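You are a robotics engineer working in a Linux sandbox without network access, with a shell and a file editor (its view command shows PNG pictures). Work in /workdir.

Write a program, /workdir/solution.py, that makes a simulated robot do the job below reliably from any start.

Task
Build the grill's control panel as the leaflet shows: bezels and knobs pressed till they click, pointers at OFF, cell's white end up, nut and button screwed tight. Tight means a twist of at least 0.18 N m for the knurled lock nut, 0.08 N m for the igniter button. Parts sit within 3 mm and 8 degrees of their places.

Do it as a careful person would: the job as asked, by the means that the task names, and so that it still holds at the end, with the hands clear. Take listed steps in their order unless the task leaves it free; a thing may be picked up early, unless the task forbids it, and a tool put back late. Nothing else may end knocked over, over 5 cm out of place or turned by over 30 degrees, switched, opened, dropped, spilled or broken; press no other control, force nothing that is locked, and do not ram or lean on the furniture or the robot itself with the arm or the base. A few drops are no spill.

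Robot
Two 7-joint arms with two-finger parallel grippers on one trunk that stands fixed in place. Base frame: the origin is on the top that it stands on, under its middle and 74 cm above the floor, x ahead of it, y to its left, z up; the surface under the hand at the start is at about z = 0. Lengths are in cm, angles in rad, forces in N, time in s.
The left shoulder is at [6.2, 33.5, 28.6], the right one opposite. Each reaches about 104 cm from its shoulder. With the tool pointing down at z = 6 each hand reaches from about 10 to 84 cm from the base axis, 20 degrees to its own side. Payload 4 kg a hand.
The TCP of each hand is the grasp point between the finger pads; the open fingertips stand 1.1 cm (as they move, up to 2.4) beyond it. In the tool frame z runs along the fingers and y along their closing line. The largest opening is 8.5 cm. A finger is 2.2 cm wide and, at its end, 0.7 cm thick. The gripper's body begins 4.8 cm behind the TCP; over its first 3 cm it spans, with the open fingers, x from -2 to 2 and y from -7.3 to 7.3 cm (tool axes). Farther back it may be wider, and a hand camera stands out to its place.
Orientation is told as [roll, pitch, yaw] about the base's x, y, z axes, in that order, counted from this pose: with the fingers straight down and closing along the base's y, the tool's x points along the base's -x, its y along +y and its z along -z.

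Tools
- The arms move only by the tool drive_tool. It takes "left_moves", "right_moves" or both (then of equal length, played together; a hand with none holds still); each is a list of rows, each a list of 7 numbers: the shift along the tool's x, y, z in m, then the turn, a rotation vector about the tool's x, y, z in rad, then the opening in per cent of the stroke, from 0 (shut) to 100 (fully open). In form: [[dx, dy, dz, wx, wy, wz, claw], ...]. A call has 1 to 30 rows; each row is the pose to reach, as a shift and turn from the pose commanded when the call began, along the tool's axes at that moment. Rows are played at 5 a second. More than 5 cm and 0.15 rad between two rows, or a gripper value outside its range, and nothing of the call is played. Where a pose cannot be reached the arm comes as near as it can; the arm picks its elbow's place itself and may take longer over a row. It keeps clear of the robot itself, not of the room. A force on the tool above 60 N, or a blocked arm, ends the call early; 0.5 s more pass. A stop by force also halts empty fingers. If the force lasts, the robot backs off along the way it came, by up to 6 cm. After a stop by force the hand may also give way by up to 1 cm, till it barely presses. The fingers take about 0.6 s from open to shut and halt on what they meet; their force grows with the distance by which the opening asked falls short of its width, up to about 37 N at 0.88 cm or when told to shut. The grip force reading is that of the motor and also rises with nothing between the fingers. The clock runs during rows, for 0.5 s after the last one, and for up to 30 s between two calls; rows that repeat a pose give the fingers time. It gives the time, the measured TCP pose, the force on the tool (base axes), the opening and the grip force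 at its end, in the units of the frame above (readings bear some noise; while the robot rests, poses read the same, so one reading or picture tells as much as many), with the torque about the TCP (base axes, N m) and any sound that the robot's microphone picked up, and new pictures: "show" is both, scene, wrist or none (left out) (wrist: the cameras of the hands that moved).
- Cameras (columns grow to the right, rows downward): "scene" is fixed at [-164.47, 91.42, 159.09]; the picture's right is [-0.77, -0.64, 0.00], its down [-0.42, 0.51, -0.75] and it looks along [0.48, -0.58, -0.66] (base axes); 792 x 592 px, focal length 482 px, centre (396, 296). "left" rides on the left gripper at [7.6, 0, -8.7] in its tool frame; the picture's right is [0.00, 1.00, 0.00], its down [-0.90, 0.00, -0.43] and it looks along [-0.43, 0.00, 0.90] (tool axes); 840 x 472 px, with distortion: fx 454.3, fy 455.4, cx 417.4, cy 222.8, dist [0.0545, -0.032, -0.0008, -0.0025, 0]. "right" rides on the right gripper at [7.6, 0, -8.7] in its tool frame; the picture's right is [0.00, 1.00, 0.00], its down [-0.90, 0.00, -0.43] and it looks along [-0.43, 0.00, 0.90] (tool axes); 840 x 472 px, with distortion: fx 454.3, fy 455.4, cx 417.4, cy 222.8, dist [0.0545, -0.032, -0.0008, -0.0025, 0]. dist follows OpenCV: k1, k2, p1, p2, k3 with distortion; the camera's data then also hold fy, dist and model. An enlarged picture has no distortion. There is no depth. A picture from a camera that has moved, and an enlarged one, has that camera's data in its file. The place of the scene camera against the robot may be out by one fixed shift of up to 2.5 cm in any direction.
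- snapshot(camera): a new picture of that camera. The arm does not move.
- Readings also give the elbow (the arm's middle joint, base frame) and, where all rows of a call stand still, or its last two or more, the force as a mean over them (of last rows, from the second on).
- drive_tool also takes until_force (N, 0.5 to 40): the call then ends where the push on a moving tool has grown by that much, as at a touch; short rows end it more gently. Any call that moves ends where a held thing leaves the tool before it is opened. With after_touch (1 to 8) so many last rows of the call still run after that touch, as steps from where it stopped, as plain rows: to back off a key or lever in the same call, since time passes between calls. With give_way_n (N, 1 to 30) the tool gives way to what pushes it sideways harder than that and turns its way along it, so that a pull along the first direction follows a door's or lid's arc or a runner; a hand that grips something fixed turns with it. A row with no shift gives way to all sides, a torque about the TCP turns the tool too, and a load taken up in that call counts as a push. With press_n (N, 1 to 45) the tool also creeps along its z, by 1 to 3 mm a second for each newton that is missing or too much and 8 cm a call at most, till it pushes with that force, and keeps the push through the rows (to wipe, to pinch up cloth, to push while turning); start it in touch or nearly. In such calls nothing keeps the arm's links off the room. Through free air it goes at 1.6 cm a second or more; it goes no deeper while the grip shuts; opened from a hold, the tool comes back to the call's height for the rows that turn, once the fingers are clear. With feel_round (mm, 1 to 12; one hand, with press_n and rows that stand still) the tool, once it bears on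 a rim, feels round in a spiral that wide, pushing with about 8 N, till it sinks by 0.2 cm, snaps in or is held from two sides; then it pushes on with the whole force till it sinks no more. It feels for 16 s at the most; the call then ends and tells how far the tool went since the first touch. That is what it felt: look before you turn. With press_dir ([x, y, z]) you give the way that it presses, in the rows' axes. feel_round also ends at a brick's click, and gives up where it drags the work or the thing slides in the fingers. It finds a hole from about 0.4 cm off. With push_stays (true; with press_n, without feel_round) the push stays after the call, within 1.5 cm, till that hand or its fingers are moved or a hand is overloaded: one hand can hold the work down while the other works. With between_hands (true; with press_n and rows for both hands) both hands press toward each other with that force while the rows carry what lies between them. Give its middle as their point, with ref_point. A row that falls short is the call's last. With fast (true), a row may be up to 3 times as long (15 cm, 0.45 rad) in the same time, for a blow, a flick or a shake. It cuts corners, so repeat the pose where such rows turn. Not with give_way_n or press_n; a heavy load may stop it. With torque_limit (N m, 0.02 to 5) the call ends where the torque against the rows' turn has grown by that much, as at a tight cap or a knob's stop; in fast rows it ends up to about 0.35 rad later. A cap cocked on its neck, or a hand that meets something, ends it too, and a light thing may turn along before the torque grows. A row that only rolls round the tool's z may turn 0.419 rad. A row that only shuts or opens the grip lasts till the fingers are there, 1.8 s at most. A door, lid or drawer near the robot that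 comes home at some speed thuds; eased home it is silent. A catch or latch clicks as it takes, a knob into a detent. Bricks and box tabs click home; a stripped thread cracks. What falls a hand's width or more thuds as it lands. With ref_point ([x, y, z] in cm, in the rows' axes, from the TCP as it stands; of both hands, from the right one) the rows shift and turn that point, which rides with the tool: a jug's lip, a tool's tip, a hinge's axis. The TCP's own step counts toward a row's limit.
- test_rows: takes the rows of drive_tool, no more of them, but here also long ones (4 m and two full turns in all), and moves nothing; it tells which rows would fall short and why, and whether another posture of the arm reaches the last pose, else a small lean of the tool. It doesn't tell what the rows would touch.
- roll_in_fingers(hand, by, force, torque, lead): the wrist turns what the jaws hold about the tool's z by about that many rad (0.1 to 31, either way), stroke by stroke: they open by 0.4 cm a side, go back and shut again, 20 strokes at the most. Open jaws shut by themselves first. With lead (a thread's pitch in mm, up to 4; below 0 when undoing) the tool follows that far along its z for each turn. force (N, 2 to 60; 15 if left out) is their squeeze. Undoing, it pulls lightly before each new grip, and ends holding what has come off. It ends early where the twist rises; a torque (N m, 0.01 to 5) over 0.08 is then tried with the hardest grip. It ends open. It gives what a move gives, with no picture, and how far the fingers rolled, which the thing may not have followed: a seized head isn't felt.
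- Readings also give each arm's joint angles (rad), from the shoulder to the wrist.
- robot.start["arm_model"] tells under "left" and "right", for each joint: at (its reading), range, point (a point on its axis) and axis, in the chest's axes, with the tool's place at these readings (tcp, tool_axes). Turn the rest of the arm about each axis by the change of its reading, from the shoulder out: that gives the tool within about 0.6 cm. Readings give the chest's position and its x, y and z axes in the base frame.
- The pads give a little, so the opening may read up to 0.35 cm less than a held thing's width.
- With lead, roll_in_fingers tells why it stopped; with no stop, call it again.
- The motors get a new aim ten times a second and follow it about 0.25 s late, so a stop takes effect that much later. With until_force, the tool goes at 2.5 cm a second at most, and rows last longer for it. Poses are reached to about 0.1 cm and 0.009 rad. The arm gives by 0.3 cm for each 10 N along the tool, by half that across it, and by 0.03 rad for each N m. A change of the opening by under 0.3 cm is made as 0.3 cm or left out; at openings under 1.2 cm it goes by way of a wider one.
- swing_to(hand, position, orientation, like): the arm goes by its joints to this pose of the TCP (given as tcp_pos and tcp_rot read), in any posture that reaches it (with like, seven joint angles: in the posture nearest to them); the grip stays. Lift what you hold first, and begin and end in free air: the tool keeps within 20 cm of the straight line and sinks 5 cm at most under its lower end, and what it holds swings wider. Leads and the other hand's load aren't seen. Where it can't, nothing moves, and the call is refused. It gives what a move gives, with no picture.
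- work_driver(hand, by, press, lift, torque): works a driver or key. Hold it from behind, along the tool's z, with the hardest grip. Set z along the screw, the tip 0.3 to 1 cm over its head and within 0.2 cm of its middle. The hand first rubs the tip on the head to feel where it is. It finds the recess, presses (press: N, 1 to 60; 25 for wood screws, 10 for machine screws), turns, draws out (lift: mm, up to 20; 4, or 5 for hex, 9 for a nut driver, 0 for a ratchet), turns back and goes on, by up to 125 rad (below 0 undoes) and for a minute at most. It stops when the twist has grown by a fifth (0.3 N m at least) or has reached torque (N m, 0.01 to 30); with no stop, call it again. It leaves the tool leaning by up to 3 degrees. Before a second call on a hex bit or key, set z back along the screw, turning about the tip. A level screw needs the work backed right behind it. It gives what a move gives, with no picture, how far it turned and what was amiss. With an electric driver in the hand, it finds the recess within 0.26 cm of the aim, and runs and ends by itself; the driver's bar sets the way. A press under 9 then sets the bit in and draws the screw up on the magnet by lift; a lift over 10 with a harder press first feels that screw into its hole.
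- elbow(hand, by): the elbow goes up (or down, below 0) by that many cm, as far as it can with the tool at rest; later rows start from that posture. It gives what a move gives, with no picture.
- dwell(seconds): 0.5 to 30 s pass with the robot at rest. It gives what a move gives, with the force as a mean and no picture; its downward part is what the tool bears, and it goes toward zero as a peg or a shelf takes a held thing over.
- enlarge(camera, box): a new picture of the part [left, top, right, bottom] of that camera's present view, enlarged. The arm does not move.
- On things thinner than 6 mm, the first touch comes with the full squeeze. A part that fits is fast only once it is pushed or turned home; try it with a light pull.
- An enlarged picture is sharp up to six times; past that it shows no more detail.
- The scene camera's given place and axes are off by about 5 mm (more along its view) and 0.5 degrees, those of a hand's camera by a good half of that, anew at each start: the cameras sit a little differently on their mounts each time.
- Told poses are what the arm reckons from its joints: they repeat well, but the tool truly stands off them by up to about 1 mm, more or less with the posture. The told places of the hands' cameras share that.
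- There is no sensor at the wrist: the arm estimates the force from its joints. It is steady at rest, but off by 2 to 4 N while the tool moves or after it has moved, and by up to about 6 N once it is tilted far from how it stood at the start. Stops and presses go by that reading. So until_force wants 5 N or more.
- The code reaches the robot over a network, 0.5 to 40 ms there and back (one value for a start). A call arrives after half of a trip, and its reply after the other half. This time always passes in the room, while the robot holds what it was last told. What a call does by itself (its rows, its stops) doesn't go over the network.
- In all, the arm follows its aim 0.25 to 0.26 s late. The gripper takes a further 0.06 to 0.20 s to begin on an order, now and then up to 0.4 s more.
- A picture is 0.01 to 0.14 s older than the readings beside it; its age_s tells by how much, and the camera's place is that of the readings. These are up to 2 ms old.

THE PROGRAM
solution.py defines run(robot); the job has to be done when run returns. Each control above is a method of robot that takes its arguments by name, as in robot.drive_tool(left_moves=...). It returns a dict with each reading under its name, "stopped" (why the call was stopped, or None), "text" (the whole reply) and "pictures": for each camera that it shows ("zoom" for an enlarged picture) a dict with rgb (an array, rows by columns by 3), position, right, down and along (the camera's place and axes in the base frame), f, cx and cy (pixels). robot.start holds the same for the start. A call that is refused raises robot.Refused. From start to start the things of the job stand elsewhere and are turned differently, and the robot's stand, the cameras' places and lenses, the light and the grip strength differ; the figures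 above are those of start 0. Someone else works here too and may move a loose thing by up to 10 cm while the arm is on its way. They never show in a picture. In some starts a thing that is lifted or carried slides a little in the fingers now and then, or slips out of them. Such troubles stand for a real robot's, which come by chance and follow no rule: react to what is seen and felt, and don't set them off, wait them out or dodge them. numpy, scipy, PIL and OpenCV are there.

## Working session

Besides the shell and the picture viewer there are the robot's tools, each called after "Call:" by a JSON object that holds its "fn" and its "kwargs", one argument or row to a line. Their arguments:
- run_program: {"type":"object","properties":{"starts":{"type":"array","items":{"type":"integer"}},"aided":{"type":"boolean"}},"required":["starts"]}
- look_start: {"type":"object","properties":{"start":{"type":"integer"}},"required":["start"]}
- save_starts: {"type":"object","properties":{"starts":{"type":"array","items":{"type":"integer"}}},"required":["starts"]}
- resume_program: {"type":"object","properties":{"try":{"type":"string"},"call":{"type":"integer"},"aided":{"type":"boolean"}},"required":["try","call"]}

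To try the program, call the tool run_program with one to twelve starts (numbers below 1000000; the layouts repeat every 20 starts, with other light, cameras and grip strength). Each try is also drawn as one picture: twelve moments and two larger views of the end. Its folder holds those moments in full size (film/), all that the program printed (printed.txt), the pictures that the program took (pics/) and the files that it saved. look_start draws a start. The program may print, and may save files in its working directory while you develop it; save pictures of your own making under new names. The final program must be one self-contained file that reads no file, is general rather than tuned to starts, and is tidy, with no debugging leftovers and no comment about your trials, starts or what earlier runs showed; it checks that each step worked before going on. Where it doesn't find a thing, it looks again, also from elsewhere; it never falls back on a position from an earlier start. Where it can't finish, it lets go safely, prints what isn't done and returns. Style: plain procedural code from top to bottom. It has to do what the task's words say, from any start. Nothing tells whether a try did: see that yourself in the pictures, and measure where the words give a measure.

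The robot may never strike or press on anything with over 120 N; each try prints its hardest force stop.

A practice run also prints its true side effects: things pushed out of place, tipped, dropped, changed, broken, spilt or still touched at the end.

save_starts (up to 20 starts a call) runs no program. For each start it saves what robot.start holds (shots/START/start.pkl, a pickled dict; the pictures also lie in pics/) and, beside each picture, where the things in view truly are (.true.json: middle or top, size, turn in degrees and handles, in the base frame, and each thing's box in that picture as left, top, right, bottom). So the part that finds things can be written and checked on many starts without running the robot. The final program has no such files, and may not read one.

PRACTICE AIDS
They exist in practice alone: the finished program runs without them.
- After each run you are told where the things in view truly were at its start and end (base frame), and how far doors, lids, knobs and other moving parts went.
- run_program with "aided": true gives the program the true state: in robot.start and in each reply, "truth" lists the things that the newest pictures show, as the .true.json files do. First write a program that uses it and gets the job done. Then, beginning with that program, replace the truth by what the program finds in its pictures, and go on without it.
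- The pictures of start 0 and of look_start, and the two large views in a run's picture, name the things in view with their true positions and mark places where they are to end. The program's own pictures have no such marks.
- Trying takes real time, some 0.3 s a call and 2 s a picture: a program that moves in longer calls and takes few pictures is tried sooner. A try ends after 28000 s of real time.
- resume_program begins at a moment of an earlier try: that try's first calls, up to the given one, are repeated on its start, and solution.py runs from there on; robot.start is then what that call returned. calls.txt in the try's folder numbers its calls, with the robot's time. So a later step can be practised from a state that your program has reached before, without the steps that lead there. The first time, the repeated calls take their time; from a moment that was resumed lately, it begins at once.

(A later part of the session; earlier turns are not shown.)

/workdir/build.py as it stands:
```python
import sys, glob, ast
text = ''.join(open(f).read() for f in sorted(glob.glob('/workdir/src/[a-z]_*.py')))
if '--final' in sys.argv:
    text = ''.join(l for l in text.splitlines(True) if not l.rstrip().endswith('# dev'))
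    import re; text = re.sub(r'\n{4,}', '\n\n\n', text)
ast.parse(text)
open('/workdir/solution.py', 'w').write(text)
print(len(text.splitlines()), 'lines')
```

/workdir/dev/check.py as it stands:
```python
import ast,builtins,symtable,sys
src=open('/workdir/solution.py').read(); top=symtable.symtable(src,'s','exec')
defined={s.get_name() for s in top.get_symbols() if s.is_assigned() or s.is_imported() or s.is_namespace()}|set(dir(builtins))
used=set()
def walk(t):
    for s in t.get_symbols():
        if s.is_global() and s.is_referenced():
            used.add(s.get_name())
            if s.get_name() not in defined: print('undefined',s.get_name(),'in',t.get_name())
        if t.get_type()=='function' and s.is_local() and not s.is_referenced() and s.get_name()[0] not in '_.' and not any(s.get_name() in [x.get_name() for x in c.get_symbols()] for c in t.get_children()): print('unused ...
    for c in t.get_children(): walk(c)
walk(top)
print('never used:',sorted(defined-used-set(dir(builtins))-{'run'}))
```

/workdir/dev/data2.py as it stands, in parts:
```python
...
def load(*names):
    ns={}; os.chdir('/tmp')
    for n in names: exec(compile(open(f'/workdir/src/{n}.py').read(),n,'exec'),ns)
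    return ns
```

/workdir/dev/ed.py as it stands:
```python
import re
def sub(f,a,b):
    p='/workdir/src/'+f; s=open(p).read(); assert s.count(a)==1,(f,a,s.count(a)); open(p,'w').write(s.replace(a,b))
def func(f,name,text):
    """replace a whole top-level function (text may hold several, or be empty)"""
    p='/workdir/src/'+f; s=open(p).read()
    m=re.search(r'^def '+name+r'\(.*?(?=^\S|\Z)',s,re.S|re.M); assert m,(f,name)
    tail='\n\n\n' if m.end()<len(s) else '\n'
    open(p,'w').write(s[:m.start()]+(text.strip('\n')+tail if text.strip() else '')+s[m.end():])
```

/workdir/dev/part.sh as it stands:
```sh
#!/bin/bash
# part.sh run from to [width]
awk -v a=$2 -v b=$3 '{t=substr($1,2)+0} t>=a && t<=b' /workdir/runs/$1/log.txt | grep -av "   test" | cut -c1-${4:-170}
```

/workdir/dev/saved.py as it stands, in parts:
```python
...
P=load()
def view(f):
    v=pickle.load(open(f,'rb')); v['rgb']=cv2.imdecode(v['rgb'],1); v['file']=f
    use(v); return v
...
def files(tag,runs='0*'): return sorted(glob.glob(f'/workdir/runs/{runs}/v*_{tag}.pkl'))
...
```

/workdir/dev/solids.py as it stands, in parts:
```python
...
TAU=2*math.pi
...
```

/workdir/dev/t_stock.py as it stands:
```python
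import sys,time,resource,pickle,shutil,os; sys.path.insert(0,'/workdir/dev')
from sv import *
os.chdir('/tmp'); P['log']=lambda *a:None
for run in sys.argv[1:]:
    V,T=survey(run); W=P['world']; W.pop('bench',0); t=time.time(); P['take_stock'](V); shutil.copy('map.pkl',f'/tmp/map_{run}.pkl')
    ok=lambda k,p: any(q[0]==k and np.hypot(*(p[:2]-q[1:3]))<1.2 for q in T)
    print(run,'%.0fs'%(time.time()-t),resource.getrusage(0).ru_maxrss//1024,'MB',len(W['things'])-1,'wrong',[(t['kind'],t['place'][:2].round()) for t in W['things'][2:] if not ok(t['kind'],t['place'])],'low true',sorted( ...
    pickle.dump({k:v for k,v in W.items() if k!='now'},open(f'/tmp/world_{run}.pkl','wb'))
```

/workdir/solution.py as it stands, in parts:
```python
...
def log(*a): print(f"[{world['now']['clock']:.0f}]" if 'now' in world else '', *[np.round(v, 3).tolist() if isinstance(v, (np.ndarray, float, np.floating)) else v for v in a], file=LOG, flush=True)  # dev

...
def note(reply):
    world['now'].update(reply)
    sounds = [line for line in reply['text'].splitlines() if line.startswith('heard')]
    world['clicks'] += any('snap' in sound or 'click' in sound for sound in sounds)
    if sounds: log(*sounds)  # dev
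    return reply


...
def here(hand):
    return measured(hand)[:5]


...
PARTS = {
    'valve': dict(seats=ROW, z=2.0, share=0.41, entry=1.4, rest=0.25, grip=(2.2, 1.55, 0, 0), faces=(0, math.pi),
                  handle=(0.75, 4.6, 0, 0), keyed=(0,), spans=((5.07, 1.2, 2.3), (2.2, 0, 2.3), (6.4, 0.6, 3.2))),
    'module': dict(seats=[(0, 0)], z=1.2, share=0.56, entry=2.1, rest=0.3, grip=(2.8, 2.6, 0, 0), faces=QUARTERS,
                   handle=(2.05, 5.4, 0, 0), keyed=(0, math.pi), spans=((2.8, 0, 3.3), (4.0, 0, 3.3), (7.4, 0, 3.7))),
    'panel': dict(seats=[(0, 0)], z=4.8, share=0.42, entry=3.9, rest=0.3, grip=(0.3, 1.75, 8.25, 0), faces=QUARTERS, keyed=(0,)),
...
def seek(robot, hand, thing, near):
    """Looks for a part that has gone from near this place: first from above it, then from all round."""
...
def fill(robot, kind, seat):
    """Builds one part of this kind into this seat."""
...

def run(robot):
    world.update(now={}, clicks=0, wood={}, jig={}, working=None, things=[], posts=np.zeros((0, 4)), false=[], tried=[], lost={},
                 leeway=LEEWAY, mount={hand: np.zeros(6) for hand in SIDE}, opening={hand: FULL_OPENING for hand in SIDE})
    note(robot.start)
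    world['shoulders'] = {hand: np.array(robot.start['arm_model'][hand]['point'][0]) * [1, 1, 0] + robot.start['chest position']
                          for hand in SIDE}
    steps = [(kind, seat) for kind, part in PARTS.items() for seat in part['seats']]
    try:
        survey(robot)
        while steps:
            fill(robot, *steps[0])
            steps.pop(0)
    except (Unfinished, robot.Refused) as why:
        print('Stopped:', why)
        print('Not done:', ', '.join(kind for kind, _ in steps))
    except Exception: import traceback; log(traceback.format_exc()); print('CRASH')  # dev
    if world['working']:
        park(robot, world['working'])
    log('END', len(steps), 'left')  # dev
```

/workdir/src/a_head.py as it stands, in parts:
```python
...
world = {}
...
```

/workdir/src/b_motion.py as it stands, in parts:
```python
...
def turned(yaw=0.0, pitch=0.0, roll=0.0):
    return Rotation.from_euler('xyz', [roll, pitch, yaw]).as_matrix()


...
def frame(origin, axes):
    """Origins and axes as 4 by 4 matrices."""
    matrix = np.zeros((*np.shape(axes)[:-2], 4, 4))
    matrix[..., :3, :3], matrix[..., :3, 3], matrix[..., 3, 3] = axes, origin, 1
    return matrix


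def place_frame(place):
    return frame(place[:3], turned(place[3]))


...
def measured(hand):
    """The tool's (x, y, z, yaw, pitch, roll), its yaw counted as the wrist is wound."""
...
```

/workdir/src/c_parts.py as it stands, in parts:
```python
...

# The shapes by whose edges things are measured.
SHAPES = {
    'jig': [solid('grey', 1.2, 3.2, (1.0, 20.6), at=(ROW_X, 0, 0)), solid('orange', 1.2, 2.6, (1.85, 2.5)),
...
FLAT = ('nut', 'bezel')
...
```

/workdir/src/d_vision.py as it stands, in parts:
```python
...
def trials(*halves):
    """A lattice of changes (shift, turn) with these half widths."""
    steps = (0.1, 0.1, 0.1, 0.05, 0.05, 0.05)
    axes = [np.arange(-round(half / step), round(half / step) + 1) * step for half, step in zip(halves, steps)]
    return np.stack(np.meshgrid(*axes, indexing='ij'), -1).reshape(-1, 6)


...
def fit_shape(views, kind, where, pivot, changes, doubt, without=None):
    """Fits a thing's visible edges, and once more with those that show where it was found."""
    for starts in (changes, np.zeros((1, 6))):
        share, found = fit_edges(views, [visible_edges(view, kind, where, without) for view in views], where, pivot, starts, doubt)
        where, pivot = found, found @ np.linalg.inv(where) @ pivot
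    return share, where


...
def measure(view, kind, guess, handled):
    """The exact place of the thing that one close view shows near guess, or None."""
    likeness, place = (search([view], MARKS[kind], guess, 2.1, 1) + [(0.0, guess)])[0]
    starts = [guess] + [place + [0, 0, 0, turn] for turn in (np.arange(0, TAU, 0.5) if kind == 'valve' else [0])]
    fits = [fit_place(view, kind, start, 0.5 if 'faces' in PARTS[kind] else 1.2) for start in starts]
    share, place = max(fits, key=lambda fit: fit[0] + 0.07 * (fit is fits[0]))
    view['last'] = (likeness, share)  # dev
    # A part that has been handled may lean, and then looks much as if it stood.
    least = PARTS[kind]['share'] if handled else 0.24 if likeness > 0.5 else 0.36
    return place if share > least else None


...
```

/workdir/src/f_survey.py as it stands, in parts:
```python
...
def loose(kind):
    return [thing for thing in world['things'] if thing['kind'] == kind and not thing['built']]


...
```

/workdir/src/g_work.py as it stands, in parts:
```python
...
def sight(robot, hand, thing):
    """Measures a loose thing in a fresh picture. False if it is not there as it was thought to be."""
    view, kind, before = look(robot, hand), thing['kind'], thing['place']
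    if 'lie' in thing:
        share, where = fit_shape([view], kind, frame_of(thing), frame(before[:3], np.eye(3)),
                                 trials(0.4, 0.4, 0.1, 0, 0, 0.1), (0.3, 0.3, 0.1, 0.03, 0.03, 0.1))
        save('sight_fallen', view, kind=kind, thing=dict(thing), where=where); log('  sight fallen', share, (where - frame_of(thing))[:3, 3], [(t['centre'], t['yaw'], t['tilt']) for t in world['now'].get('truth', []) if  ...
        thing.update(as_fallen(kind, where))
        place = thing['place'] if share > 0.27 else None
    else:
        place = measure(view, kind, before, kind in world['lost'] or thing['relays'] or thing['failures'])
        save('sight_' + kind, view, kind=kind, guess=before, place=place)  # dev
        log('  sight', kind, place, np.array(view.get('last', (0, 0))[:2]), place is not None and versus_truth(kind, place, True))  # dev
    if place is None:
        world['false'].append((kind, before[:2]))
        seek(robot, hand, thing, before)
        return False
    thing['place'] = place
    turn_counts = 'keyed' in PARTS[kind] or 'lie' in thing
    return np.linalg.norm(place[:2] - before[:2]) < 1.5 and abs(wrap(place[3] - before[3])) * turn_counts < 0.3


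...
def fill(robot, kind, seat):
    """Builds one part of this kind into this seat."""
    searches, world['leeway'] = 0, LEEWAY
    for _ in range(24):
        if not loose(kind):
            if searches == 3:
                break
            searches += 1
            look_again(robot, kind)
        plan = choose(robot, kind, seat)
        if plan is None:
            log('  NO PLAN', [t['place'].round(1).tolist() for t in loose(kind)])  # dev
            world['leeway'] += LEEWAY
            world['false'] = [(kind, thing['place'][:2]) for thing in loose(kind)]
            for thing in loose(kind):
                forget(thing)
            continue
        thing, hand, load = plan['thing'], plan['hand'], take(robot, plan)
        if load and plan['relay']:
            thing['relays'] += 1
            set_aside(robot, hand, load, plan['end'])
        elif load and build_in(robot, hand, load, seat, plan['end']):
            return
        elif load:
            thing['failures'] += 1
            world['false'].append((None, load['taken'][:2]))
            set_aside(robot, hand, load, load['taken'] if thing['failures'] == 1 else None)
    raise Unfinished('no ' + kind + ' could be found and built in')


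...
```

```bash
cd /workdir; grep -n FLAT src/*.py; cat > /tmp/v5.py <<'EOF'
import sys; sys.path.insert(0,'/workdir/dev')
from saved import *
P['world']['things']=[]
def flipped(v,place):
    where=P['frame'](place[:3]+[0,0,1.28],P['turned'](0,math.pi))
    return P['fit_shape']([v],'bezel',where,where,P['trials'](0.6,0.6,0,0,0,0),(2,2,0,0,0,0))[0]
ups=[]
for f in files('sight_bezel','032*')+files('sight_bezel','029*'):
    v=view(f)
    s,p=P['fit_place'](v,'bezel',v['guess'] if v['place'] is None else v['place'],1.2)
    fl=flipped(v,p)
    if '84' in f or s-fl<0.15 or s<0.36: print(f[-40:],round(s,2),round(fl,2),v['place'] is None)
    ups.append((s,fl))
print(len(ups))
EOF
python3 /tmp/v5.py
```

```text
src/c_parts.py:158:FLAT = ('nut', 'bezel')
src/d_vision.py:289:    for tilt, spin, yaw in itertools.product(np.arange(2 if kind in FLAT else 9) * TAU / 16, spins, np.arange(14) * TAU / 14):
ir/runs/032_start80/v028_sight_bezel.pkl 0.52 0.46 False
ir/runs/032_start80/v031_sight_bezel.pkl 0.56 0.45 False
ir/runs/032_start80/v034_sight_bezel.pkl 0.49 0.43 False
ir/runs/032_start80/v037_sight_bezel.pkl 0.54 0.43 False
ir/runs/032_start81/v033_sight_bezel.pkl 0.52 0.47 False
ir/runs/032_start81/v036_sight_bezel.pkl 0.47 0.4 False
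ir/runs/032_start81/v039_sight_bezel.pkl 0.46 0.38 False
ir/runs/032_start81/v042_sight_bezel.pkl 0.48 0.45 False
ir/runs/032_start82/v032_sight_bezel.pkl 0.49 0.49 False
ir/runs/032_start82/v035_sight_bezel.pkl 0.48 0.42 False
ir/runs/032_start82/v038_sight_bezel.pkl 0.5 0.43 False
ir/runs/032_start82/v044_sight_bezel.pkl 0.49 0.47 False
ir/runs/032_start83/v032_sight_bezel.pkl 0.4 0.38 False
ir/runs/032_start83/v035_sight_bezel.pkl 0.45 0.42 False
ir/runs/032_start83/v045_sight_bezel.pkl 0.44 0.34 False
ir/runs/032_start83/v048_sight_bezel.pkl 0.49 0.38 False
ir/runs/032_start84/v049_sight_bezel.pkl 0.48 0.46 False
ir/runs/032_start84/v052_sight_bezel.pkl 0.46 0.4 False
ir/runs/032_start84/v055_sight_bezel.pkl 0.52 0.42 False
ir/runs/032_start84/v058_sight_bezel.pkl 0.58 0.31 False
ir/runs/032_start84/v060_sight_bezel.pkl 0.44 0.43 False
ir/runs/032_start84/v071_sight_bezel.pkl 0.3 0.74 True
ir/runs/032_start84/v081_sight_bezel.pkl 0.32 0.76 False
ir/runs/032_start84/v086_sight_bezel.pkl 0.26 0.73 True
ir/runs/032_start84/v155_sight_bezel.pkl 0.16 0.12 True
ir/runs/032_start84/v294_sight_bezel.pkl 0.25 0.73 True
ir/runs/032_start84/v305_sight_bezel.pkl 0.28 0.91 True
ir/runs/032_start85/v131_sight_bezel.pkl 0.51 0.47 False
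ir/runs/032_start85/v134_sight_bezel.pkl 0.45 0.42 False
ir/runs/032_start85/v136_sight_bezel.pkl 0.47 0.46 False
ir/runs/032_start85/v139_sight_bezel.pkl 0.42 0.31 False
ir/runs/032_start85/v142_sight_bezel.pkl 0.07 0.08 True
ir/runs/032_start85/v154_sight_bezel.pkl 0.46 0.44 False
ir/runs/032_start98/v030_sight_bezel.pkl 0.44 0.4 False
ir/runs/032_start98/v033_sight_bezel.pkl 0.46 0.39 False
ir/runs/032_start98/v036_sight_bezel.pkl 0.46 0.46 False
ir/runs/032_start98/v039_sight_bezel.pkl 0.49 0.41 False
ir/runs/032_start98/v041_sight_bezel.pkl 0.5 0.46 False
ir/runs/032_start98/v043_sight_bezel.pkl 0.51 0.48 False
ir/runs/029_start73/v035_sight_bezel.pkl 0.42 0.28 False
ir/runs/029_start73/v038_sight_bezel.pkl 0.42 0.4 False
ir/runs/029_start73/v041_sight_bezel.pkl 0.48 0.4 False
ir/runs/029_start74/v036_sight_bezel.pkl 0.33 0.32 False
ir/runs/029_start74/v039_sight_bezel.pkl 0.41 0.35 False
ir/runs/029_start74/v044_sight_bezel.pkl 0.45 0.43 False
ir/runs/029_start74/v049_sight_bezel.pkl 0.42 0.38 False
ir/runs/029_start75/v094_sight_bezel.pkl 0.45 0.4 False
ir/runs/029_start75/v097_sight_bezel.pkl 0.37 0.37 False
ir/runs/029_start75/v098_sight_bezel.pkl 0.41 0.31 False
ir/runs/029_start75/v101_sight_bezel.pkl 0.15 0.13 True
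ir/runs/029_start75/v103_sight_bezel.pkl 0.44 0.4 False
ir/runs/029_start75/v106_sight_bezel.pkl 0.51 0.38 False
ir/runs/029_start75/v108_sight_bezel.pkl 0.43 0.4 False
ir/runs/029_start76/v048_sight_bezel.pkl 0.41 0.27 False
ir/runs/029_start76/v051_sight_bezel.pkl 0.39 0.27 False
ir/runs/029_start76/v054_sight_bezel.pkl 0.4 0.37 False
ir/runs/029_start76/v057_sight_bezel.pkl 0.49 0.41 False
ir/runs/029_start77/v040_sight_bezel.pkl 0.51 0.48 False
ir/runs/029_start77/v043_sight_bezel.pkl 0.5 0.43 False
ir/runs/029_start77/v046_sight_bezel.pkl 0.47 0.4 False
ir/runs/029_start77/v049_sight_bezel.pkl 0.5 0.44 False
ir/runs/029_start79/v115_sight_bezel.pkl 0.49 0.39 False
ir/runs/029_start79/v118_sight_bezel.pkl 0.54 0.51 False
ir/runs/029_start79/v121_sight_bezel.pkl 0.5 0.46 False
ir/runs/029_start79/v124_sight_bezel.pkl 0.53 0.52 False
ir/runs/029_start79/v127_sight_bezel.pkl 0.11 0.09 True
ir/runs/029_start79/v134_sight_bezel.pkl 0.5 0.46 False
74
```

```bash
cd /workdir; cat > /tmp/e4.py <<'EOF'
import sys; sys.path.insert(0,'/workdir/dev')
from ed import *
sub('c_parts.py',"FLAT = ('nut', 'bezel')\n","")
sub('c_parts.py',"# The shapes by whose edges things are measured.\n","""# The tilts, in sixteenths of a turn, at which the flat parts can come to rest.
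RESTING = {'nut': (0, 1), 'bezel': (0, 1, 7, 8)}

# The shapes by whose edges things are measured.
""")
sub('d_vision.py',"""    for tilt, spin, yaw in itertools.product(np.arange(2 if kind in FLAT else 9) * TAU / 16, spins, np.arange(14) * TAU / 14):
""","""    for tilt, spin, yaw in itertools.product(np.array(RESTING.get(kind, range(9))) * TAU / 16, spins, np.arange(14) * TAU / 14):
""")
sub('d_vision.py',"""        share, where = fit
        colour =""","""        share, where = fit
        share -= FACE_DOWN * (kind == 'bezel' and where[2, 2] < 0)
        colour =""")
sub('d_vision.py',"""    return place if share > least else None
""","""    if kind == 'bezel':
        over = place_frame(place) @ frame([0, 0, 1.28], turned(0, math.pi))
        least = max(least, fit_shape([view], kind, over, over, trials(0.6, 0.6, 0, 0, 0, 0), (2, 2, 0, 0, 0, 0))[0] - FACE_DOWN)
    return place if share > least else None
""")
sub('c_parts.py',"""RESTING = {'nut': (0, 1), 'bezel': (0, 1, 7, 8)}
""","""RESTING = {'nut': (0, 1), 'bezel': (0, 1, 7, 8)}

# A bezel's plain back fits more easily than its shiny face, so it has to fit better by this much.
FACE_DOWN = 0.15
""")
sub('g_work.py',"""    for _ in range(24):
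        if not loose(kind):
""","""    for _ in range(24):
        pickle.dump(({k: v for k, v in world.items() if k not in ('now', 'dbg')}, kind, seat), open(f"w{world['now']['clock']:07.1f}.pkl", 'wb'))  # dev
        if not loose(kind):
""")
EOF
python3 /tmp/e4.py; cat dev/sv.py; python3 dev/t_stock.py 032_start84; ls runs/032_start84/*dropped_bezel*
```

```text
"""survey views of a full run, from its pics folder and log"""
import sys; sys.path.insert(0,'/workdir/dev')
from saved import P,np,cv2,glob
import json,re,data2
from scipy.spatial.transform import Rotation as Rot
CAM=np.column_stack([[0,1,0],[-0.9,0,-0.43],[-0.43,0,0.9]]); CAM=CAM/np.linalg.norm(CAM,axis=0)
def pic_view(f,opening=8.5):
    d=json.load(open(f)); d['rgb']=np.ascontiguousarray(cv2.imread(f[:-4]+'png')[...,::-1]); hand=f.split('_')[-1][:-5]
    A=np.column_stack([d['right'],d['down'],d['along']])@CAM.T; r,p,y=Rot.from_matrix(A*[-1,1,-1]).as_euler('xyz')
    return P['as_view'](d,hand,np.array([*(d['position']-A@[7.6,0,-8.7]),y,p,r]),opening)
def survey(run):
    F=[f for f in sorted(glob.glob(f'/workdir/runs/{run}/pics/*.json')) if not f.split('/')[-1].startswith('000')][:32]
    V=[v for v in map(pic_view,F) if v['tool'][2]>30][:20]
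    W=P['world']; W['mount']={}; W['jig']={}
    for l in open(f'/workdir/runs/{run}/log.txt'):
        if 'calibrated' in l:
            a,b,j=[json.loads(x) for x in re.findall(r'\[[^\[\]]*,[^\[\]]*\]',l)]; h=l.split()[2]; W['mount'][h]=np.r_[a,np.array(b)/1000]; W['jig'][h]=np.array(j)
    W['wood']={h:P['wood_hue']([v for v in V if v['hand']==h][:5]) for h in P['SIDE']}
    W['shoulders']={'left':np.array([6.2,33.5,28.6]),'right':np.array([6.2,-33.5,28.6])}
    W.update(things=[dict(kind='jig',place=W['jig']['left'],built=True)],posts=np.zeros((0,4)),false=[],tried=[],working=None)
    return V,data2.parts(int(run.split('start')[1]))
032_start84 56s 432 MB 17 wrong [] low true [(1.48, 'valve'), (1.48, 'valve')] high false [(0.98, 'nut'), (1.07, 'nut')]
runs/032_start84/v061_dropped_bezel.pkl
runs/032_start84/v072_dropped_bezel.pkl
runs/032_start84/v087_dropped_bezel.pkl
runs/032_start84/v105_dropped_bezel.pkl
runs/032_start84/v122_dropped_bezel.pkl
runs/032_start84/v156_dropped_bezel.pkl
runs/032_start84/v285_dropped_bezel.pkl
runs/032_start84/v295_dropped_bezel.pkl
runs/032_start84/v306_dropped_bezel.pkl
runs/032_start84/v323_dropped_bezel.pkl
runs/032_start84/v340_dropped_bezel.pkl
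```

```bash
cd /workdir; cat > dev/resume.py <<'EOF'
"""resume.py RUN CLOCK [STEPS] [FILE..]: builds a solution.py that goes on from a saved world; prints the call to resume from"""
import sys,glob,os,subprocess
run,clock=sys.argv[1],float(sys.argv[2]); n=int(sys.argv[3]) if len(sys.argv)>3 else 99
f=min(glob.glob(f'/workdir/runs/{run}/w0*.pkl'),key=lambda f:abs(float(os.path.basename(f)[1:-4])-clock)); t=float(os.path.basename(f)[1:-4])
subprocess.run(['python3','build.py'],cwd='/workdir')
call=max(int(l.split()[0]) for l in open(f'/workdir/runs/{run}/calls.txt') if float(l.split()[1])<=t+0.06)
open('/workdir/solution.py','a').write(''.join(open(x).read() for x in sys.argv[4:])+f'''

def run(robot):
    saved, kind, seat = pickle.load(open({f!r}, 'rb'))
    world.update(saved, now={{}})
    note(robot.start)
    steps = [(kind, seat) for kind, part in PARTS.items() for seat in part['seats']]
    steps = steps[steps.index((kind, seat)):][:{n}]
    try:
        if 'seek' in world: seek(robot, world['working'], None, here(world['working']))
        while steps:
            fill(robot, *steps[0])
            steps.pop(0)
    except (Unfinished, robot.Refused) as why:
        print('Stopped:', why)
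    except Exception: import traceback; log(traceback.format_exc()); print('CRASH')
    log('END', len(steps), 'left')
''')
print('try',run,'call',call,'world',f)
EOF
cat > /tmp/mk.py <<'EOF'
import pickle,numpy as np
W=pickle.load(open('/tmp/world_032_start84.pkl','rb')); v=pickle.load(open('/workdir/runs/032_start84/v061_dropped_bezel.pkl','rb'))
W.pop('dbg',0); W.update(things=v['things'],working='right',clicks=3,lost={},leeway=0.4,opening={'left':8.5,'right':0},far=54,seek=1,false=[],tried=[])
pickle.dump((W,'bezel',(2.9,-18.5)),open('/workdir/runs/032_start84/w01324.1.pkl','wb')); print(W.keys())
EOF
python3 /tmp/mk.py; python3 dev/resume.py 032_start84 1324 2
```

```text
dict_keys(['jig', 'leeway', 'mount', 'wood', 'shoulders', 'things', 'posts', 'false', 'tried', 'working', 'bare', 'bench', 'clicks', 'lost', 'opening', 'far', 'seek'])
1709 lines
try 032_start84 call 728 world /workdir/runs/032_start84/w01324.1.pkl
```

Call:
{"fn": "resume_program", "kwargs": {
  "try": "032_start84",
  "call": 728
}}

```text
start 84: the program ran to its end; ended at 1327 s after 3 calls; force stops 0; side effects: none; picture: runs/033_start84/film.png
truly, at the start (base frame, cm): control panel middle [44.2, -1.9, 1.7], turned -91.0 degrees; gas valve middle [33.7, 46.5, 3.2], turned -55.0 degrees; gas valve middle [11.8, 17.0, 3.2], turned -165.0 degrees; gas valve middle [41.5, 30.8, 3.2], turned 68.0 degrees; igniter module middle [62.6, 45.4, 3.7], turned -33.0 degrees; igniter cell middle [35.0, 53.3, 2.5], turned -27.0 degrees; knob bezel middle [17.5, -30.7, 0.7], turned -94.0 degrees; knob bezel middle [29.1, -34.5, 0.7], turned -67.0 degrees; control knob middle [32.4, -43.0, 1.6], turned -149.0 degrees; knob bezel middle [41.2, -31.2, 0.7], turned -87.0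 degrees; control knob middle [42.1, -40.0, 1.6], turned 91.0 degrees; knob bezel middle [53.8, -31.8, 0.7], turned -88.0 degrees; control knob middle [53.9, -48.2, 1.6], turned 76.0 degrees; knurled lock nut middle [52.8, 30.7, 0.5], turned -33.0 degrees; igniter button middle [45.2, 48.1, 1.3], turned 106.0 degrees; leaflet middle [63.0, 1.2, 13.3], turned -92.0 degrees
truly, at the end (base frame, cm): control panel middle [30.0, -1.0, 6.5], turned -90.0 degrees; gas valve middle [31.2, -19.5, 5.2], turned -90.0 degrees; gas valve middle [31.2, 17.5, 5.2], turned -90.0 degrees; igniter module middle [27.1, -1.0, 4.9], turned -92.0 degrees; igniter cell middle [27.2, -1.0, 6.5], turned 176.0 degrees; knob bezel middle [30.0, -9.5, 6.6], turned -85.0 degrees; knob bezel middle [49.3, -29.4, 0.7], turned -142.0 degrees; control knob middle [32.4, -43.0, 1.6], turned -149.0 degrees; knob bezel middle [30.0, 7.5, 6.6], turned -27.0 degrees; control knob middle [42.1, -40.0, 1.6], turned 91.0 degrees; knob bezel middle [30.0, 17.5, 6.6], turned -28.0 degrees; control knob middle [53.9, -48.2, 1.6], turned 76.0 degrees; knurled lock nut middle [27.1, -1.0, 6.8], turned -105.0 degrees; igniter button middle [27.1, -1.0, 8.9], turned 32.0 degrees; kebab skewer middle [25.1, 61.1, 9.1], turned -90.0 degrees; kebab skewer middle [25.1, 56.4, 9.1], turned -90.0 degrees
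CRASH
```

```bash
cd /workdir; tail -n 12 runs/033_start84/log.txt
```

```text
[1327] Traceback (most recent call last):
  File "solution.py", line 1719, in run
    if 'seek' in world: seek(robot, world['working'], None, here(world['working']))
                        ~~~~^^^^^^^^^^^^^^^^^^^^^^^^^^^^^^^^^^^^^^^^^^^^^^^^^^^^^^^
  File "solution.py", line 1394, in seek
    save('dropped_' + thing['kind'], view, kind=thing['kind'], things=[dict(t) for t in world['things']]); log('  truth', [(t['centre'], t['yaw'], t['tilt']) for t in world['now'].get('truth', []) if t['name'] == NAMES[thing['kind']]])  # dev
                      ~~~~~^^^^^^^^
TypeError: 'NoneType' object is not subscriptable

[1327] END 2 left
```

```bash
cd /workdir; sed -i "s/seek(robot, world\['working'\], None,/seek(robot, world['working'], dict(kind=kind),/" dev/resume.py; python3 dev/resume.py 032_start84 1324 2
```

```text
1709 lines
try 032_start84 call 728 world /workdir/runs/032_start84/w01324.1.pkl
```

Call:
{"fn": "resume_program", "kwargs": {
  "try": "032_start84",
  "call": 728
}}

```text
start 84: the program ran to its end; ended at 1693 s after 197 calls; force stops 0; side effects: none; picture: runs/034_start84/film.png
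truly, at the start (base frame, cm): control panel middle [44.2, -1.9, 1.7], turned -91.0 degrees; gas valve middle [33.7, 46.5, 3.2], turned -55.0 degrees; gas valve middle [11.8, 17.0, 3.2], turned -165.0 degrees; gas valve middle [41.5, 30.8, 3.2], turned 68.0 degrees; igniter module middle [62.6, 45.4, 3.7], turned -33.0 degrees; igniter cell middle [35.0, 53.3, 2.5], turned -27.0 degrees; knob bezel middle [17.5, -30.7, 0.7], turned -94.0 degrees; knob bezel middle [29.1, -34.5, 0.7], turned -67.0 degrees; control knob middle [32.4, -43.0, 1.6], turned -149.0 degrees; knob bezel middle [41.2, -31.2, 0.7], turned -87.0 degrees; control knob middle [42.1, -40.0, 1.6], turned 91.0 degrees; knob bezel middle [53.8, -31.8, 0.7], turned -88.0 degrees; control knob middle [53.9, -48.2, 1.6], turned 76.0 degrees; knurled lock nut middle [52.8, 30.7, 0.5], turned -33.0 degrees; igniter button middle [45.2, 48.1, 1.3], turned 106.0 degrees; leaflet middle [63.0, 1.2, 13.3], turned -92.0 degrees
truly, at the end (base frame, cm): control panel middle [30.0, -1.0, 6.5], turned -90.0 degrees; gas valve middle [31.2, -19.5, 5.2], turned -90.0 degrees; gas valve middle [31.2, 7.5, 5.2], turned -90.0 degrees; gas valve middle [31.2, 17.5, 5.2], turned -90.0 degrees; gas valve middle [31.2, -9.5, 5.2], turned -90.0 degrees; knob bezel middle [30.0, -9.5, 6.6], turned -86.0 degrees; control knob middle [30.0, 17.5, 8.4], turned -89.0 degrees; knob bezel middle [30.0, 7.5, 6.6], turned -27.0 degrees; control knob middle [42.1, -40.0, 1.6], turned 91.0 degrees; knob bezel middle [30.0, 17.5, 6.6], turned -28.0 degrees; control knob middle [53.9, -48.2, 1.6], turned 76.0 degrees; knurled lock nut middle [27.1, -1.0, 6.8], turned -106.0 degrees; igniter button middle [27.1, -1.0, 8.9],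 turned 32.0 degrees; kebab skewer middle [25.1, 61.1, 9.1], turned -90.0 degrees; kebab skewer middle [25.1, 56.4, 9.1], turned -90.0 degrees; kebab skewer middle [25.1, 52.1, 9.1], turned -90.0 degrees
```

```bash
cd /workdir; d=$(ls -d runs/*_start84 | tail -1); echo $d; grep -av "   test" $d/log.txt | cut -c1-170 | head -80
```

```text
runs/034_start84
[1327]   truth []
[1357] found bezel 1.437 [49.338, -29.459, 0.0, 0.0] 
[1377] choose bezel (2.9, -18.5) right at [49.338, -29.459, 0.0, 0.0] yaw 1.309 pitch 0 w 5.7 cost 0.221  end [30.0, -19.524, 8.419, 2.355, 0.0]
[1380]   sight bezel None [1.0, 0.248] False
[1383]   truth []
[1413] found bezel 1.396 [49.355, -29.511, 0.0, 0.0] 
[1424] choose bezel (2.9, -18.5) right at [49.355, -29.511, 0.0, 0.0] yaw 2.094 pitch 0 w 5.7 cost 0.221  end [30.0, -19.524, 8.419, 2.355, 0.0]
[1428]   sight bezel None [0.454, 0.313] False
[1432]   truth []
[1538]    fallen? bezel [48.9, -29.883, 0.0] 0.607 [49.341, -29.444, 1.284] tilt 3.135 [18, 18, 18]
[1538]    fallen? bezel [50.5, -28.961, 0.0] 0.632 [49.339, -29.445, 1.3] tilt 3.137 [18, 18, 18]
[1538]    fallen? bezel [46.3, -29.311, 0.0] 0.169 [47.428, -29.741, 1.044] tilt 0.6 [18, 18, 18]
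[1538]    fallen? bezel [48.7, -32.111, 0.0] 0.16 [49.47, -30.375, -0.647] tilt 0.057 [18, 18, 18]
[1538]    fallen? bezel [49.35, -26.377, 0.0] 0.172 [49.653, -27.863, 0.058] tilt 0.336 [18, 18, 18]
[1538] found fallen bezel 0.632 [49.336, -29.446, 0.65] []
[1578] choose bezel (2.9, -18.5) right at [49.332, -29.447, -0.3, 0.0] yaw 2.618 pitch -0.5 w 5.7 cost -22.476 relay end [58.136, -38.144, 3.271, 2.356, 1.15]
[1582]   sight fallen 0.671 [0.121, -0.086, 0.016] []
[1591]   grip 5.55 38.3 [0.049, -0.023, 0.068, -0.002, -0.003] [-1.2, -0.6, 0.0]
[1596]    posture right [58.08, -38.05, 12.2, 2.356, 1.15] [1.199, 1.302, 1.201, 2.192, -0.192, -0.14, -1.299]
[1596]   held [-0.043, -0.001, 0.002] 0.0 -0.001 [0.505, 0.434]
[1603]   put down [-0.027, -0.025, 0.098, -0.019, 0.006]
[1614] choose bezel (2.9, -18.5) right at [59.031, -39.046, 0.0, 0.743] yaw 1.005 pitch 0 w 5.7 cost 0.221  end [30.0, -19.524, 8.419, 2.355, 0.0]
[1618]   sight bezel [56.719, -37.522, 0.0, -0.0] [1.0, 0.514] 
[1618] choose bezel (2.9, -18.5) right at [56.719, -37.522, 0.0, -0.0] yaw 1.047 pitch 0 w 5.7 cost 0.221  end [30.0, -19.524, 8.419, 2.355, 0.0]
[1619]   sight bezel [56.708, -37.532, 0.0, -0.0] [1.0, 0.573] 
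[1628]   grip 5.81 38.3 [-0.028, 0.052, -0.049, -0.0, 0.001] [0.7, -0.2, 1.3]
[1633]   held [-0.043, 0.034, -0.008] 0.0 -0.0 [0.554, 0.58]
[1641]   lowered [0.037, 0.027, 0.138, 0.003, 0.002] [-1.6, -1.0, 2.9]
[1643]   press 14 [0.02, 0.0, -0.05, 0.0, 0.002]
[1644] heard: snap
[1644]   press 22 [-0.01, -0.03, -0.17, -0.002, 0.0]
[1647]   seated bezel 0.472 [-0.007, -0.031, 0.0, 0.0] 
[1647] choose knob (2.9, 18.5) right at [32.363, -42.848, 0.0, 5.245] yaw 7.602 pitch 0 w 4.5 cost 0.544  end [30.037, 17.476, 10.232, 2.355, 0.0]
[1651]   sight knob [32.381, -42.993, 0.0, -1.023] [0.949, 0.7] 
[1660]   grip 4.4 39.1 [0.049, 0.003, -0.012, -0.002, 0.003] [-1.0, 1.3, 1.1]
[1666]   held [0.014, 0.016, -0.007] 0.0 -0.027 [0.764, 0.773]
[1674]   lowered [-0.007, -0.018, 0.167, 0.0, -0.001] [-0.7, -1.2, 2.4]
[1676]   press 14 [0.02, 0.04, -0.02, 0.0, 0.001]
[1678]   press 22 [0.02, 0.04, -0.03, 0.0, -0.003]
[1686]   on top -0.146
[1688] heard: snap
[1688]   press top 30 -0.196
[1693]   seated knob 0.604 [-0.006, 0.045, 0.0, 0.02] 
[1693] END 0 left
```

```bash
cd /workdir; dev/part.sh 032_start83 1205 1320 170; echo; dev/part.sh 032_start85 430 2300 150 | grep -av "fallen?" | grep -aE "choose|DROP|SLID|NO |None|found|pressed|put down|thud|NOT"
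```

```text
[1206] choose knob (2.9, 8.5) right at [28.803, -52.72, 0.0, 5.934] yaw 9.599 pitch 0 w 4.5 cost 0.0  end [30.033, 2.441, 10.232, 3.661, 0.0]
[1212]   sight knob [29.161, -52.509, -0.0, -0.62] [0.949, 0.642] 
[1220]   grip 4.39 46.2 [0.039, 0.039, -0.012, 0.003, -0.004] [0.6, 0.2, -0.1]
[1226]   held [0.106, 0.033, 0.003] 0.0 0.04 [0.528, 0.592]
[1233]   lowered [0.054, 0.027, 2.037, -0.004, 0.011] [1.0, 0.6, -0.1]
[1235]   pressed {} [0.074, 0.037, 2.037, 0.005, 0.007] [1.3, -2.8, 9.6] 
[1235]   held [0.053, 0.033, -0.158] 0.179 -0.234 [0.461, 0.601]
[1252]   pressed {'feel_round': 4} [0.064, -0.073, 1.617, -0.016, 0.004] [0.6, 0.0, -0.9] 
[1252]   held [0.009, 0.019, 0.003] -0.0 -0.015 [0.563, 0.432]
[1260]   held [0.139, 0.023, 0.003] -0.0 0.04 [0.537, 0.613]
[1267]   put down [0.039, 0.009, 0.545, -0.006, 0.002]
[1269] choose knob (2.9, 8.5) right at [50.772, -47.577, 0.0, 0.62] yaw 4.285 pitch 0 w 4.5 cost 0.012  end [30.033, 2.441, 10.232, 3.661, 0.0]
[1272]   sight knob [50.931, -47.412, 0.0, 0.581] [0.949, 0.651] 
[1280]   grip 4.54 45.5 [-0.011, 0.022, 0.038, 0.002, 0.002] [-0.8, -0.2, 0.7]
[1287]   held [0.002, 0.027, -0.004] 0.0 -0.006 [0.712, 0.709]
[1294]   lowered [0.09, 0.03, 0.184, 0.004, -0.005] [1.3, 0.4, 1.7]
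[1296]   press 14 [-0.01, 0.0, -0.02, 0.0, 0.003]
[1298]   press 22 [-0.01, 0.01, -0.03, 0.0, 0.005]
[1306]   on top -0.133
[1308]   press top 30 -0.183
[1310] heard: snap
[1310]   press top 38 -0.273
[1314]   seated knob 0.488 [0.024, 0.062, 0.0, -0.008] 
[1320] choose knob (2.9, -8.5) right at [29.117, -52.516, 0.0, 5.696] yaw 9.623 pitch 0 w 4.5 cost 3.0  end [29.961, -14.559, 10.232, 3.923, 0.0]

[438]   DROPPED valve [44.84, 53.92, 10.49, 3.716, 0.005]
[511] found fallen valve 0.467 [51.553, 54.869, 1.116] []
[548] choose valve (2.9, -18.5) left at [52.278, 57.452, -4.4, 0.834] yaw 3.975 pitch 0.3 w 0.75 cost -23.225 relay end [14.958, -11.804, 6.104, 1.047
[571] heard: thud
[571]   DROPPED valve [14.95, -11.83, 15.02, 1.044, 1.154]
[752] found fallen valve 0.439 [27.213, -26.787, 1.156] []
[802] choose valve (2.9, -18.5) right at [25.739, -29.03, -4.4, -1.689] yaw -1.689 pitch 0.75 w 0.75 cost -19.491 relay end [45.656, -38.656, 7.078, 5
[829]   put down [-0.057, 0.033, -0.053, 0.001, -0.003]
[831] choose valve (2.9, -18.5) right at [46.013, -39.013, 0.0, 7.057] yaw 10.198 pitch 0 w 2.2 cost 6.151  end [29.921, -14.463, 6.027, 3.142, 0.0]
[856]   pressed {} [0.062, 0.034, 1.492, -0.005, 0.001] [-3.3, 0.0, 10.3] 
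[864]   pressed {'feel_round': 4} [0.332, -0.046, 0.312, -0.005, -0.018] [-2.0, -0.3, 1.1] ): it sank and bears again, or is held from two sides; the 
[875] choose module (0, 0) right at [15.031, 14.526, 0.0, 4.466] yaw 6.037 pitch 0 w 2.8 cost 1.415  end [27.006, 4.035, 6.237, 4.713, 0.0]
[901]   pressed {} [-0.045, 0.045, 1.398, 0.003, 0.0] [-1.8, -1.5, 10.5] 
[906]   pressed {'feel_round': 4} [-0.005, -0.125, 0.008, -0.001, 0.002] [-1.2, -0.7, 0.7] ): it sank and bears again, or is held from two sides; the 
[922] choose panel (0, 0) left at [42.404, 4.758, 0.0, 0.042] yaw 1.613 pitch 0 w 0.3 cost 1.107  end [35.349, 3.961, 9.05, 1.57, 0.0]
[973] choose nut (0, 0) left at [58.797, 33.057, 0.0, 0.0] yaw 4.189 pitch 0 w 3.35 cost 1.462  end [27.099, 3.967, 8.906, 3.141, 0.0]
[989] heard: thud
[989]   DROPPED nut [44.77, 17.66, 15.22, 3.768, 0.0]
[992] found nut 1.724 [48.381, 21.312, 0.0, 0.0] 
[992] choose nut (0, 0) left at [48.381, 21.312, 0.0, 0.0] yaw 3.927 pitch 0 w 3.35 cost 1.467  end [27.099, 3.967, 8.906, 3.141, 0.0]
[1031]   rolled 2.199 None [27.15, 4.01, 9.36, 1.101, -0.005] -0.637
[1047]   rolled 4.398 None [27.16, 4.0, 9.39, 1.096, 0.003] -0.609
[1062]   rolled 6.597 None [27.11, 3.98, 9.29, 1.099, 0.002] -0.6
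[1078]   rolled 8.796 None [27.12, 3.98, 9.3, 1.096, 0.002] -0.593
[1094]   rolled 10.995 None [27.08, 4.05, 9.17, 1.098, -0.005] -0.579
[1110]   rolled 13.194 None [27.09, 3.99, 9.16, 1.093, 0.007] -0.585
[1126]   rolled 15.393 None [27.11, 3.99, 9.05, 1.099, 0.003] -0.578
[1142]   rolled 17.592 None [27.12, 4.01, 9.02, 1.101, 0.0] -0.572
[1166] choose cell (0, 0) left at [26.593, 41.827, 0.0, 0.0] yaw 2.356 pitch -0.3 w 1.4 cost 10.567 relay end [45.777, 2.615, 6.519, 1.047, -0.3]
[1193]   put down [-0.027, -0.037, 0.07, 0.0, 0.005]
[1210] choose cell (0, 0) right at [46.013, 3.022, 0.0, -1.303] yaw -1.303 pitch 0 w 1.4 cost 4.967  end [27.006, 4.035, 10.306, 5.237, 0.0]
[1224] heard: thud
[1224]   DROPPED cell [34.27, 4.06, 18.88, 5.127, -0.002]
[1331] found fallen cell 0.811 [42.863, 4.98, 0.796] []
[1366] choose cell (0, 0) left at [44.34, 5.237, -2.734, 0.172] yaw 3.313 pitch -0.15 w 1.4 cost -33.998 relay end [46.0, -11.137, 4.823, 1.571, 1.15]
[1377]   DROPPED cell [45.61, 5.39, 9.76, 3.318, -0.149]
[1472] found fallen cell 0.799 [43.887, 4.975, 0.752] []
[1510] choose cell (0, 0) left at [45.362, 5.245, -2.678, 0.181] yaw 3.322 pitch -0.15 w 1.4 cost -31.928 relay end [46.0, -11.011, 4.85, 1.571, 1.15]
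[1521]   NO GRIP [0.02, 0.04, 0.051, -0.0, -0.003] 
[1620] found fallen cell 0.759 [43.973, 14.476, 0.684] []
[1620] choose cell (0, 0) left at [45.192, 15.349, -2.794, 0.621] yaw 3.763 pitch -0.15 w 1.4 cost -35.704 relay end [46.0, -11.033, 4.837, 1.571, 1.1
[1670]   put down [0.043, 0.008, -0.025, -0.009, 0.002]
[1688] choose cell (0, 0) right at [46.0, -11.96, 0.0, 4.471] yaw 4.471 pitch 0 w 1.4 cost 4.967  end [27.006, 4.035, 10.306, 4.975, 0.0]
[1690]   sight cell None [0.741, 0.342] False
[1782] found fallen cell 0.805 [45.901, -15.075, 0.673] []
[1816] choose cell (0, 0) right at [45.887, -16.575, -2.754, -1.58] yaw 1.562 pitch -0.5 w 1.4 cost -37.669 relay end [49.399, -32.756, 4.697, 1.833, 
[1840]   put down [0.012, 0.039, -0.183, 0.004, -0.001]
[1857] choose cell (0, 0) right at [50.0, -35.0, 0.0, -1.29] yaw -1.29 pitch 0 w 1.4 cost 4.667  end [27.006, 4.035, 10.306, 6.022, 0.0]
[1899] choose button (0, 0) left at [57.037, 51.456, 0.0, 0.0] yaw 1.833 pitch 0 w 2.85 cost 1.258  end [27.099, 3.967, 10.483, 0.523, 0.0]
[1947]   rolled 2.199 None [27.13, 4.01, 11.04, 1.091, 0.0] -0.335
[1963]   rolled 4.398 None [27.11, 3.96, 10.94, 1.101, -0.004] -0.464
[1980]   rolled 6.597 None [27.14, 4.03, 10.95, 1.094, -0.003] -0.534
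[1995]   rolled 8.796 None [27.07, 3.91, 10.91, 1.098, -0.002] -0.545
[2011]   rolled 10.995 None [27.08, 3.98, 10.81, 1.098, 0.005] -0.553
[2028]   rolled 13.194 None [27.11, 3.93, 10.85, 1.098, -0.005] -0.553
[2044]   rolled 15.393 None [27.1, 3.95, 10.69, 1.101, -0.002] -0.553
[2060]   rolled 17.592 None [27.12, 4.02, 10.57, 1.095, 0.002] -0.564
[2096] choose bezel (2.9, 18.5) right at [42.832, -26.39, 0.0, 0.0] yaw 3.142 pitch 0 w 5.7 cost 2.177  end [29.891, 22.537, 8.419, 3.928, 0.0]
[2146] choose bezel (2.9, 8.5) right at [59.436, -27.287, 0.0, 0.0] yaw 1.309 pitch 0 w 5.7 cost 0.019  end [29.899, 12.537, 8.419, 2.357, 0.0]
[2162] heard: thud
[2162]   DROPPED bezel [42.89, -4.88, 14.86, 1.894, 0.007]
[2165] found bezel 1.572 [44.912, -7.809, 0.0, 0.0] 
[2165] choose bezel (2.9, 8.5) right at [44.912, -7.809, 0.0, 0.0] yaw 2.356 pitch 0 w 5.7 cost 0.019  end [29.899, 12.537, 8.419, 3.404, 0.0]
[2207] choose bezel (2.9, -8.5) left at [5.656, -16.483, 0.0, 0.0] yaw 0.524 pitch 0 w 5.7 cost 2.716  end [29.992, -4.535, 8.419, 0.785, 0.0]
[2252] choose bezel (2.9, -18.5) left at [22.725, -26.661, 0.0, 0.0] yaw 1.047 pitch 0 w 5.7 cost 2.803  end [29.985, -14.535, 8.419, 0.785, 0.0]
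[2255]   sight bezel None [0.0, 0.07] False
[2295] found bezel 1.631 [27.969, -40.109, 0.0, 0.0] 
```

```bash
cd /workdir; python3 build.py; python3 dev/check.py | grep -v ^unused; cp solution.py bak/solution_035.py; du -sh runs; df -h /workdir | tail -1
```

```text
1709 lines
never used: ['json', 'os', 'time']
11G	runs
/dev/vda        252G   13G   69G  16% /
```

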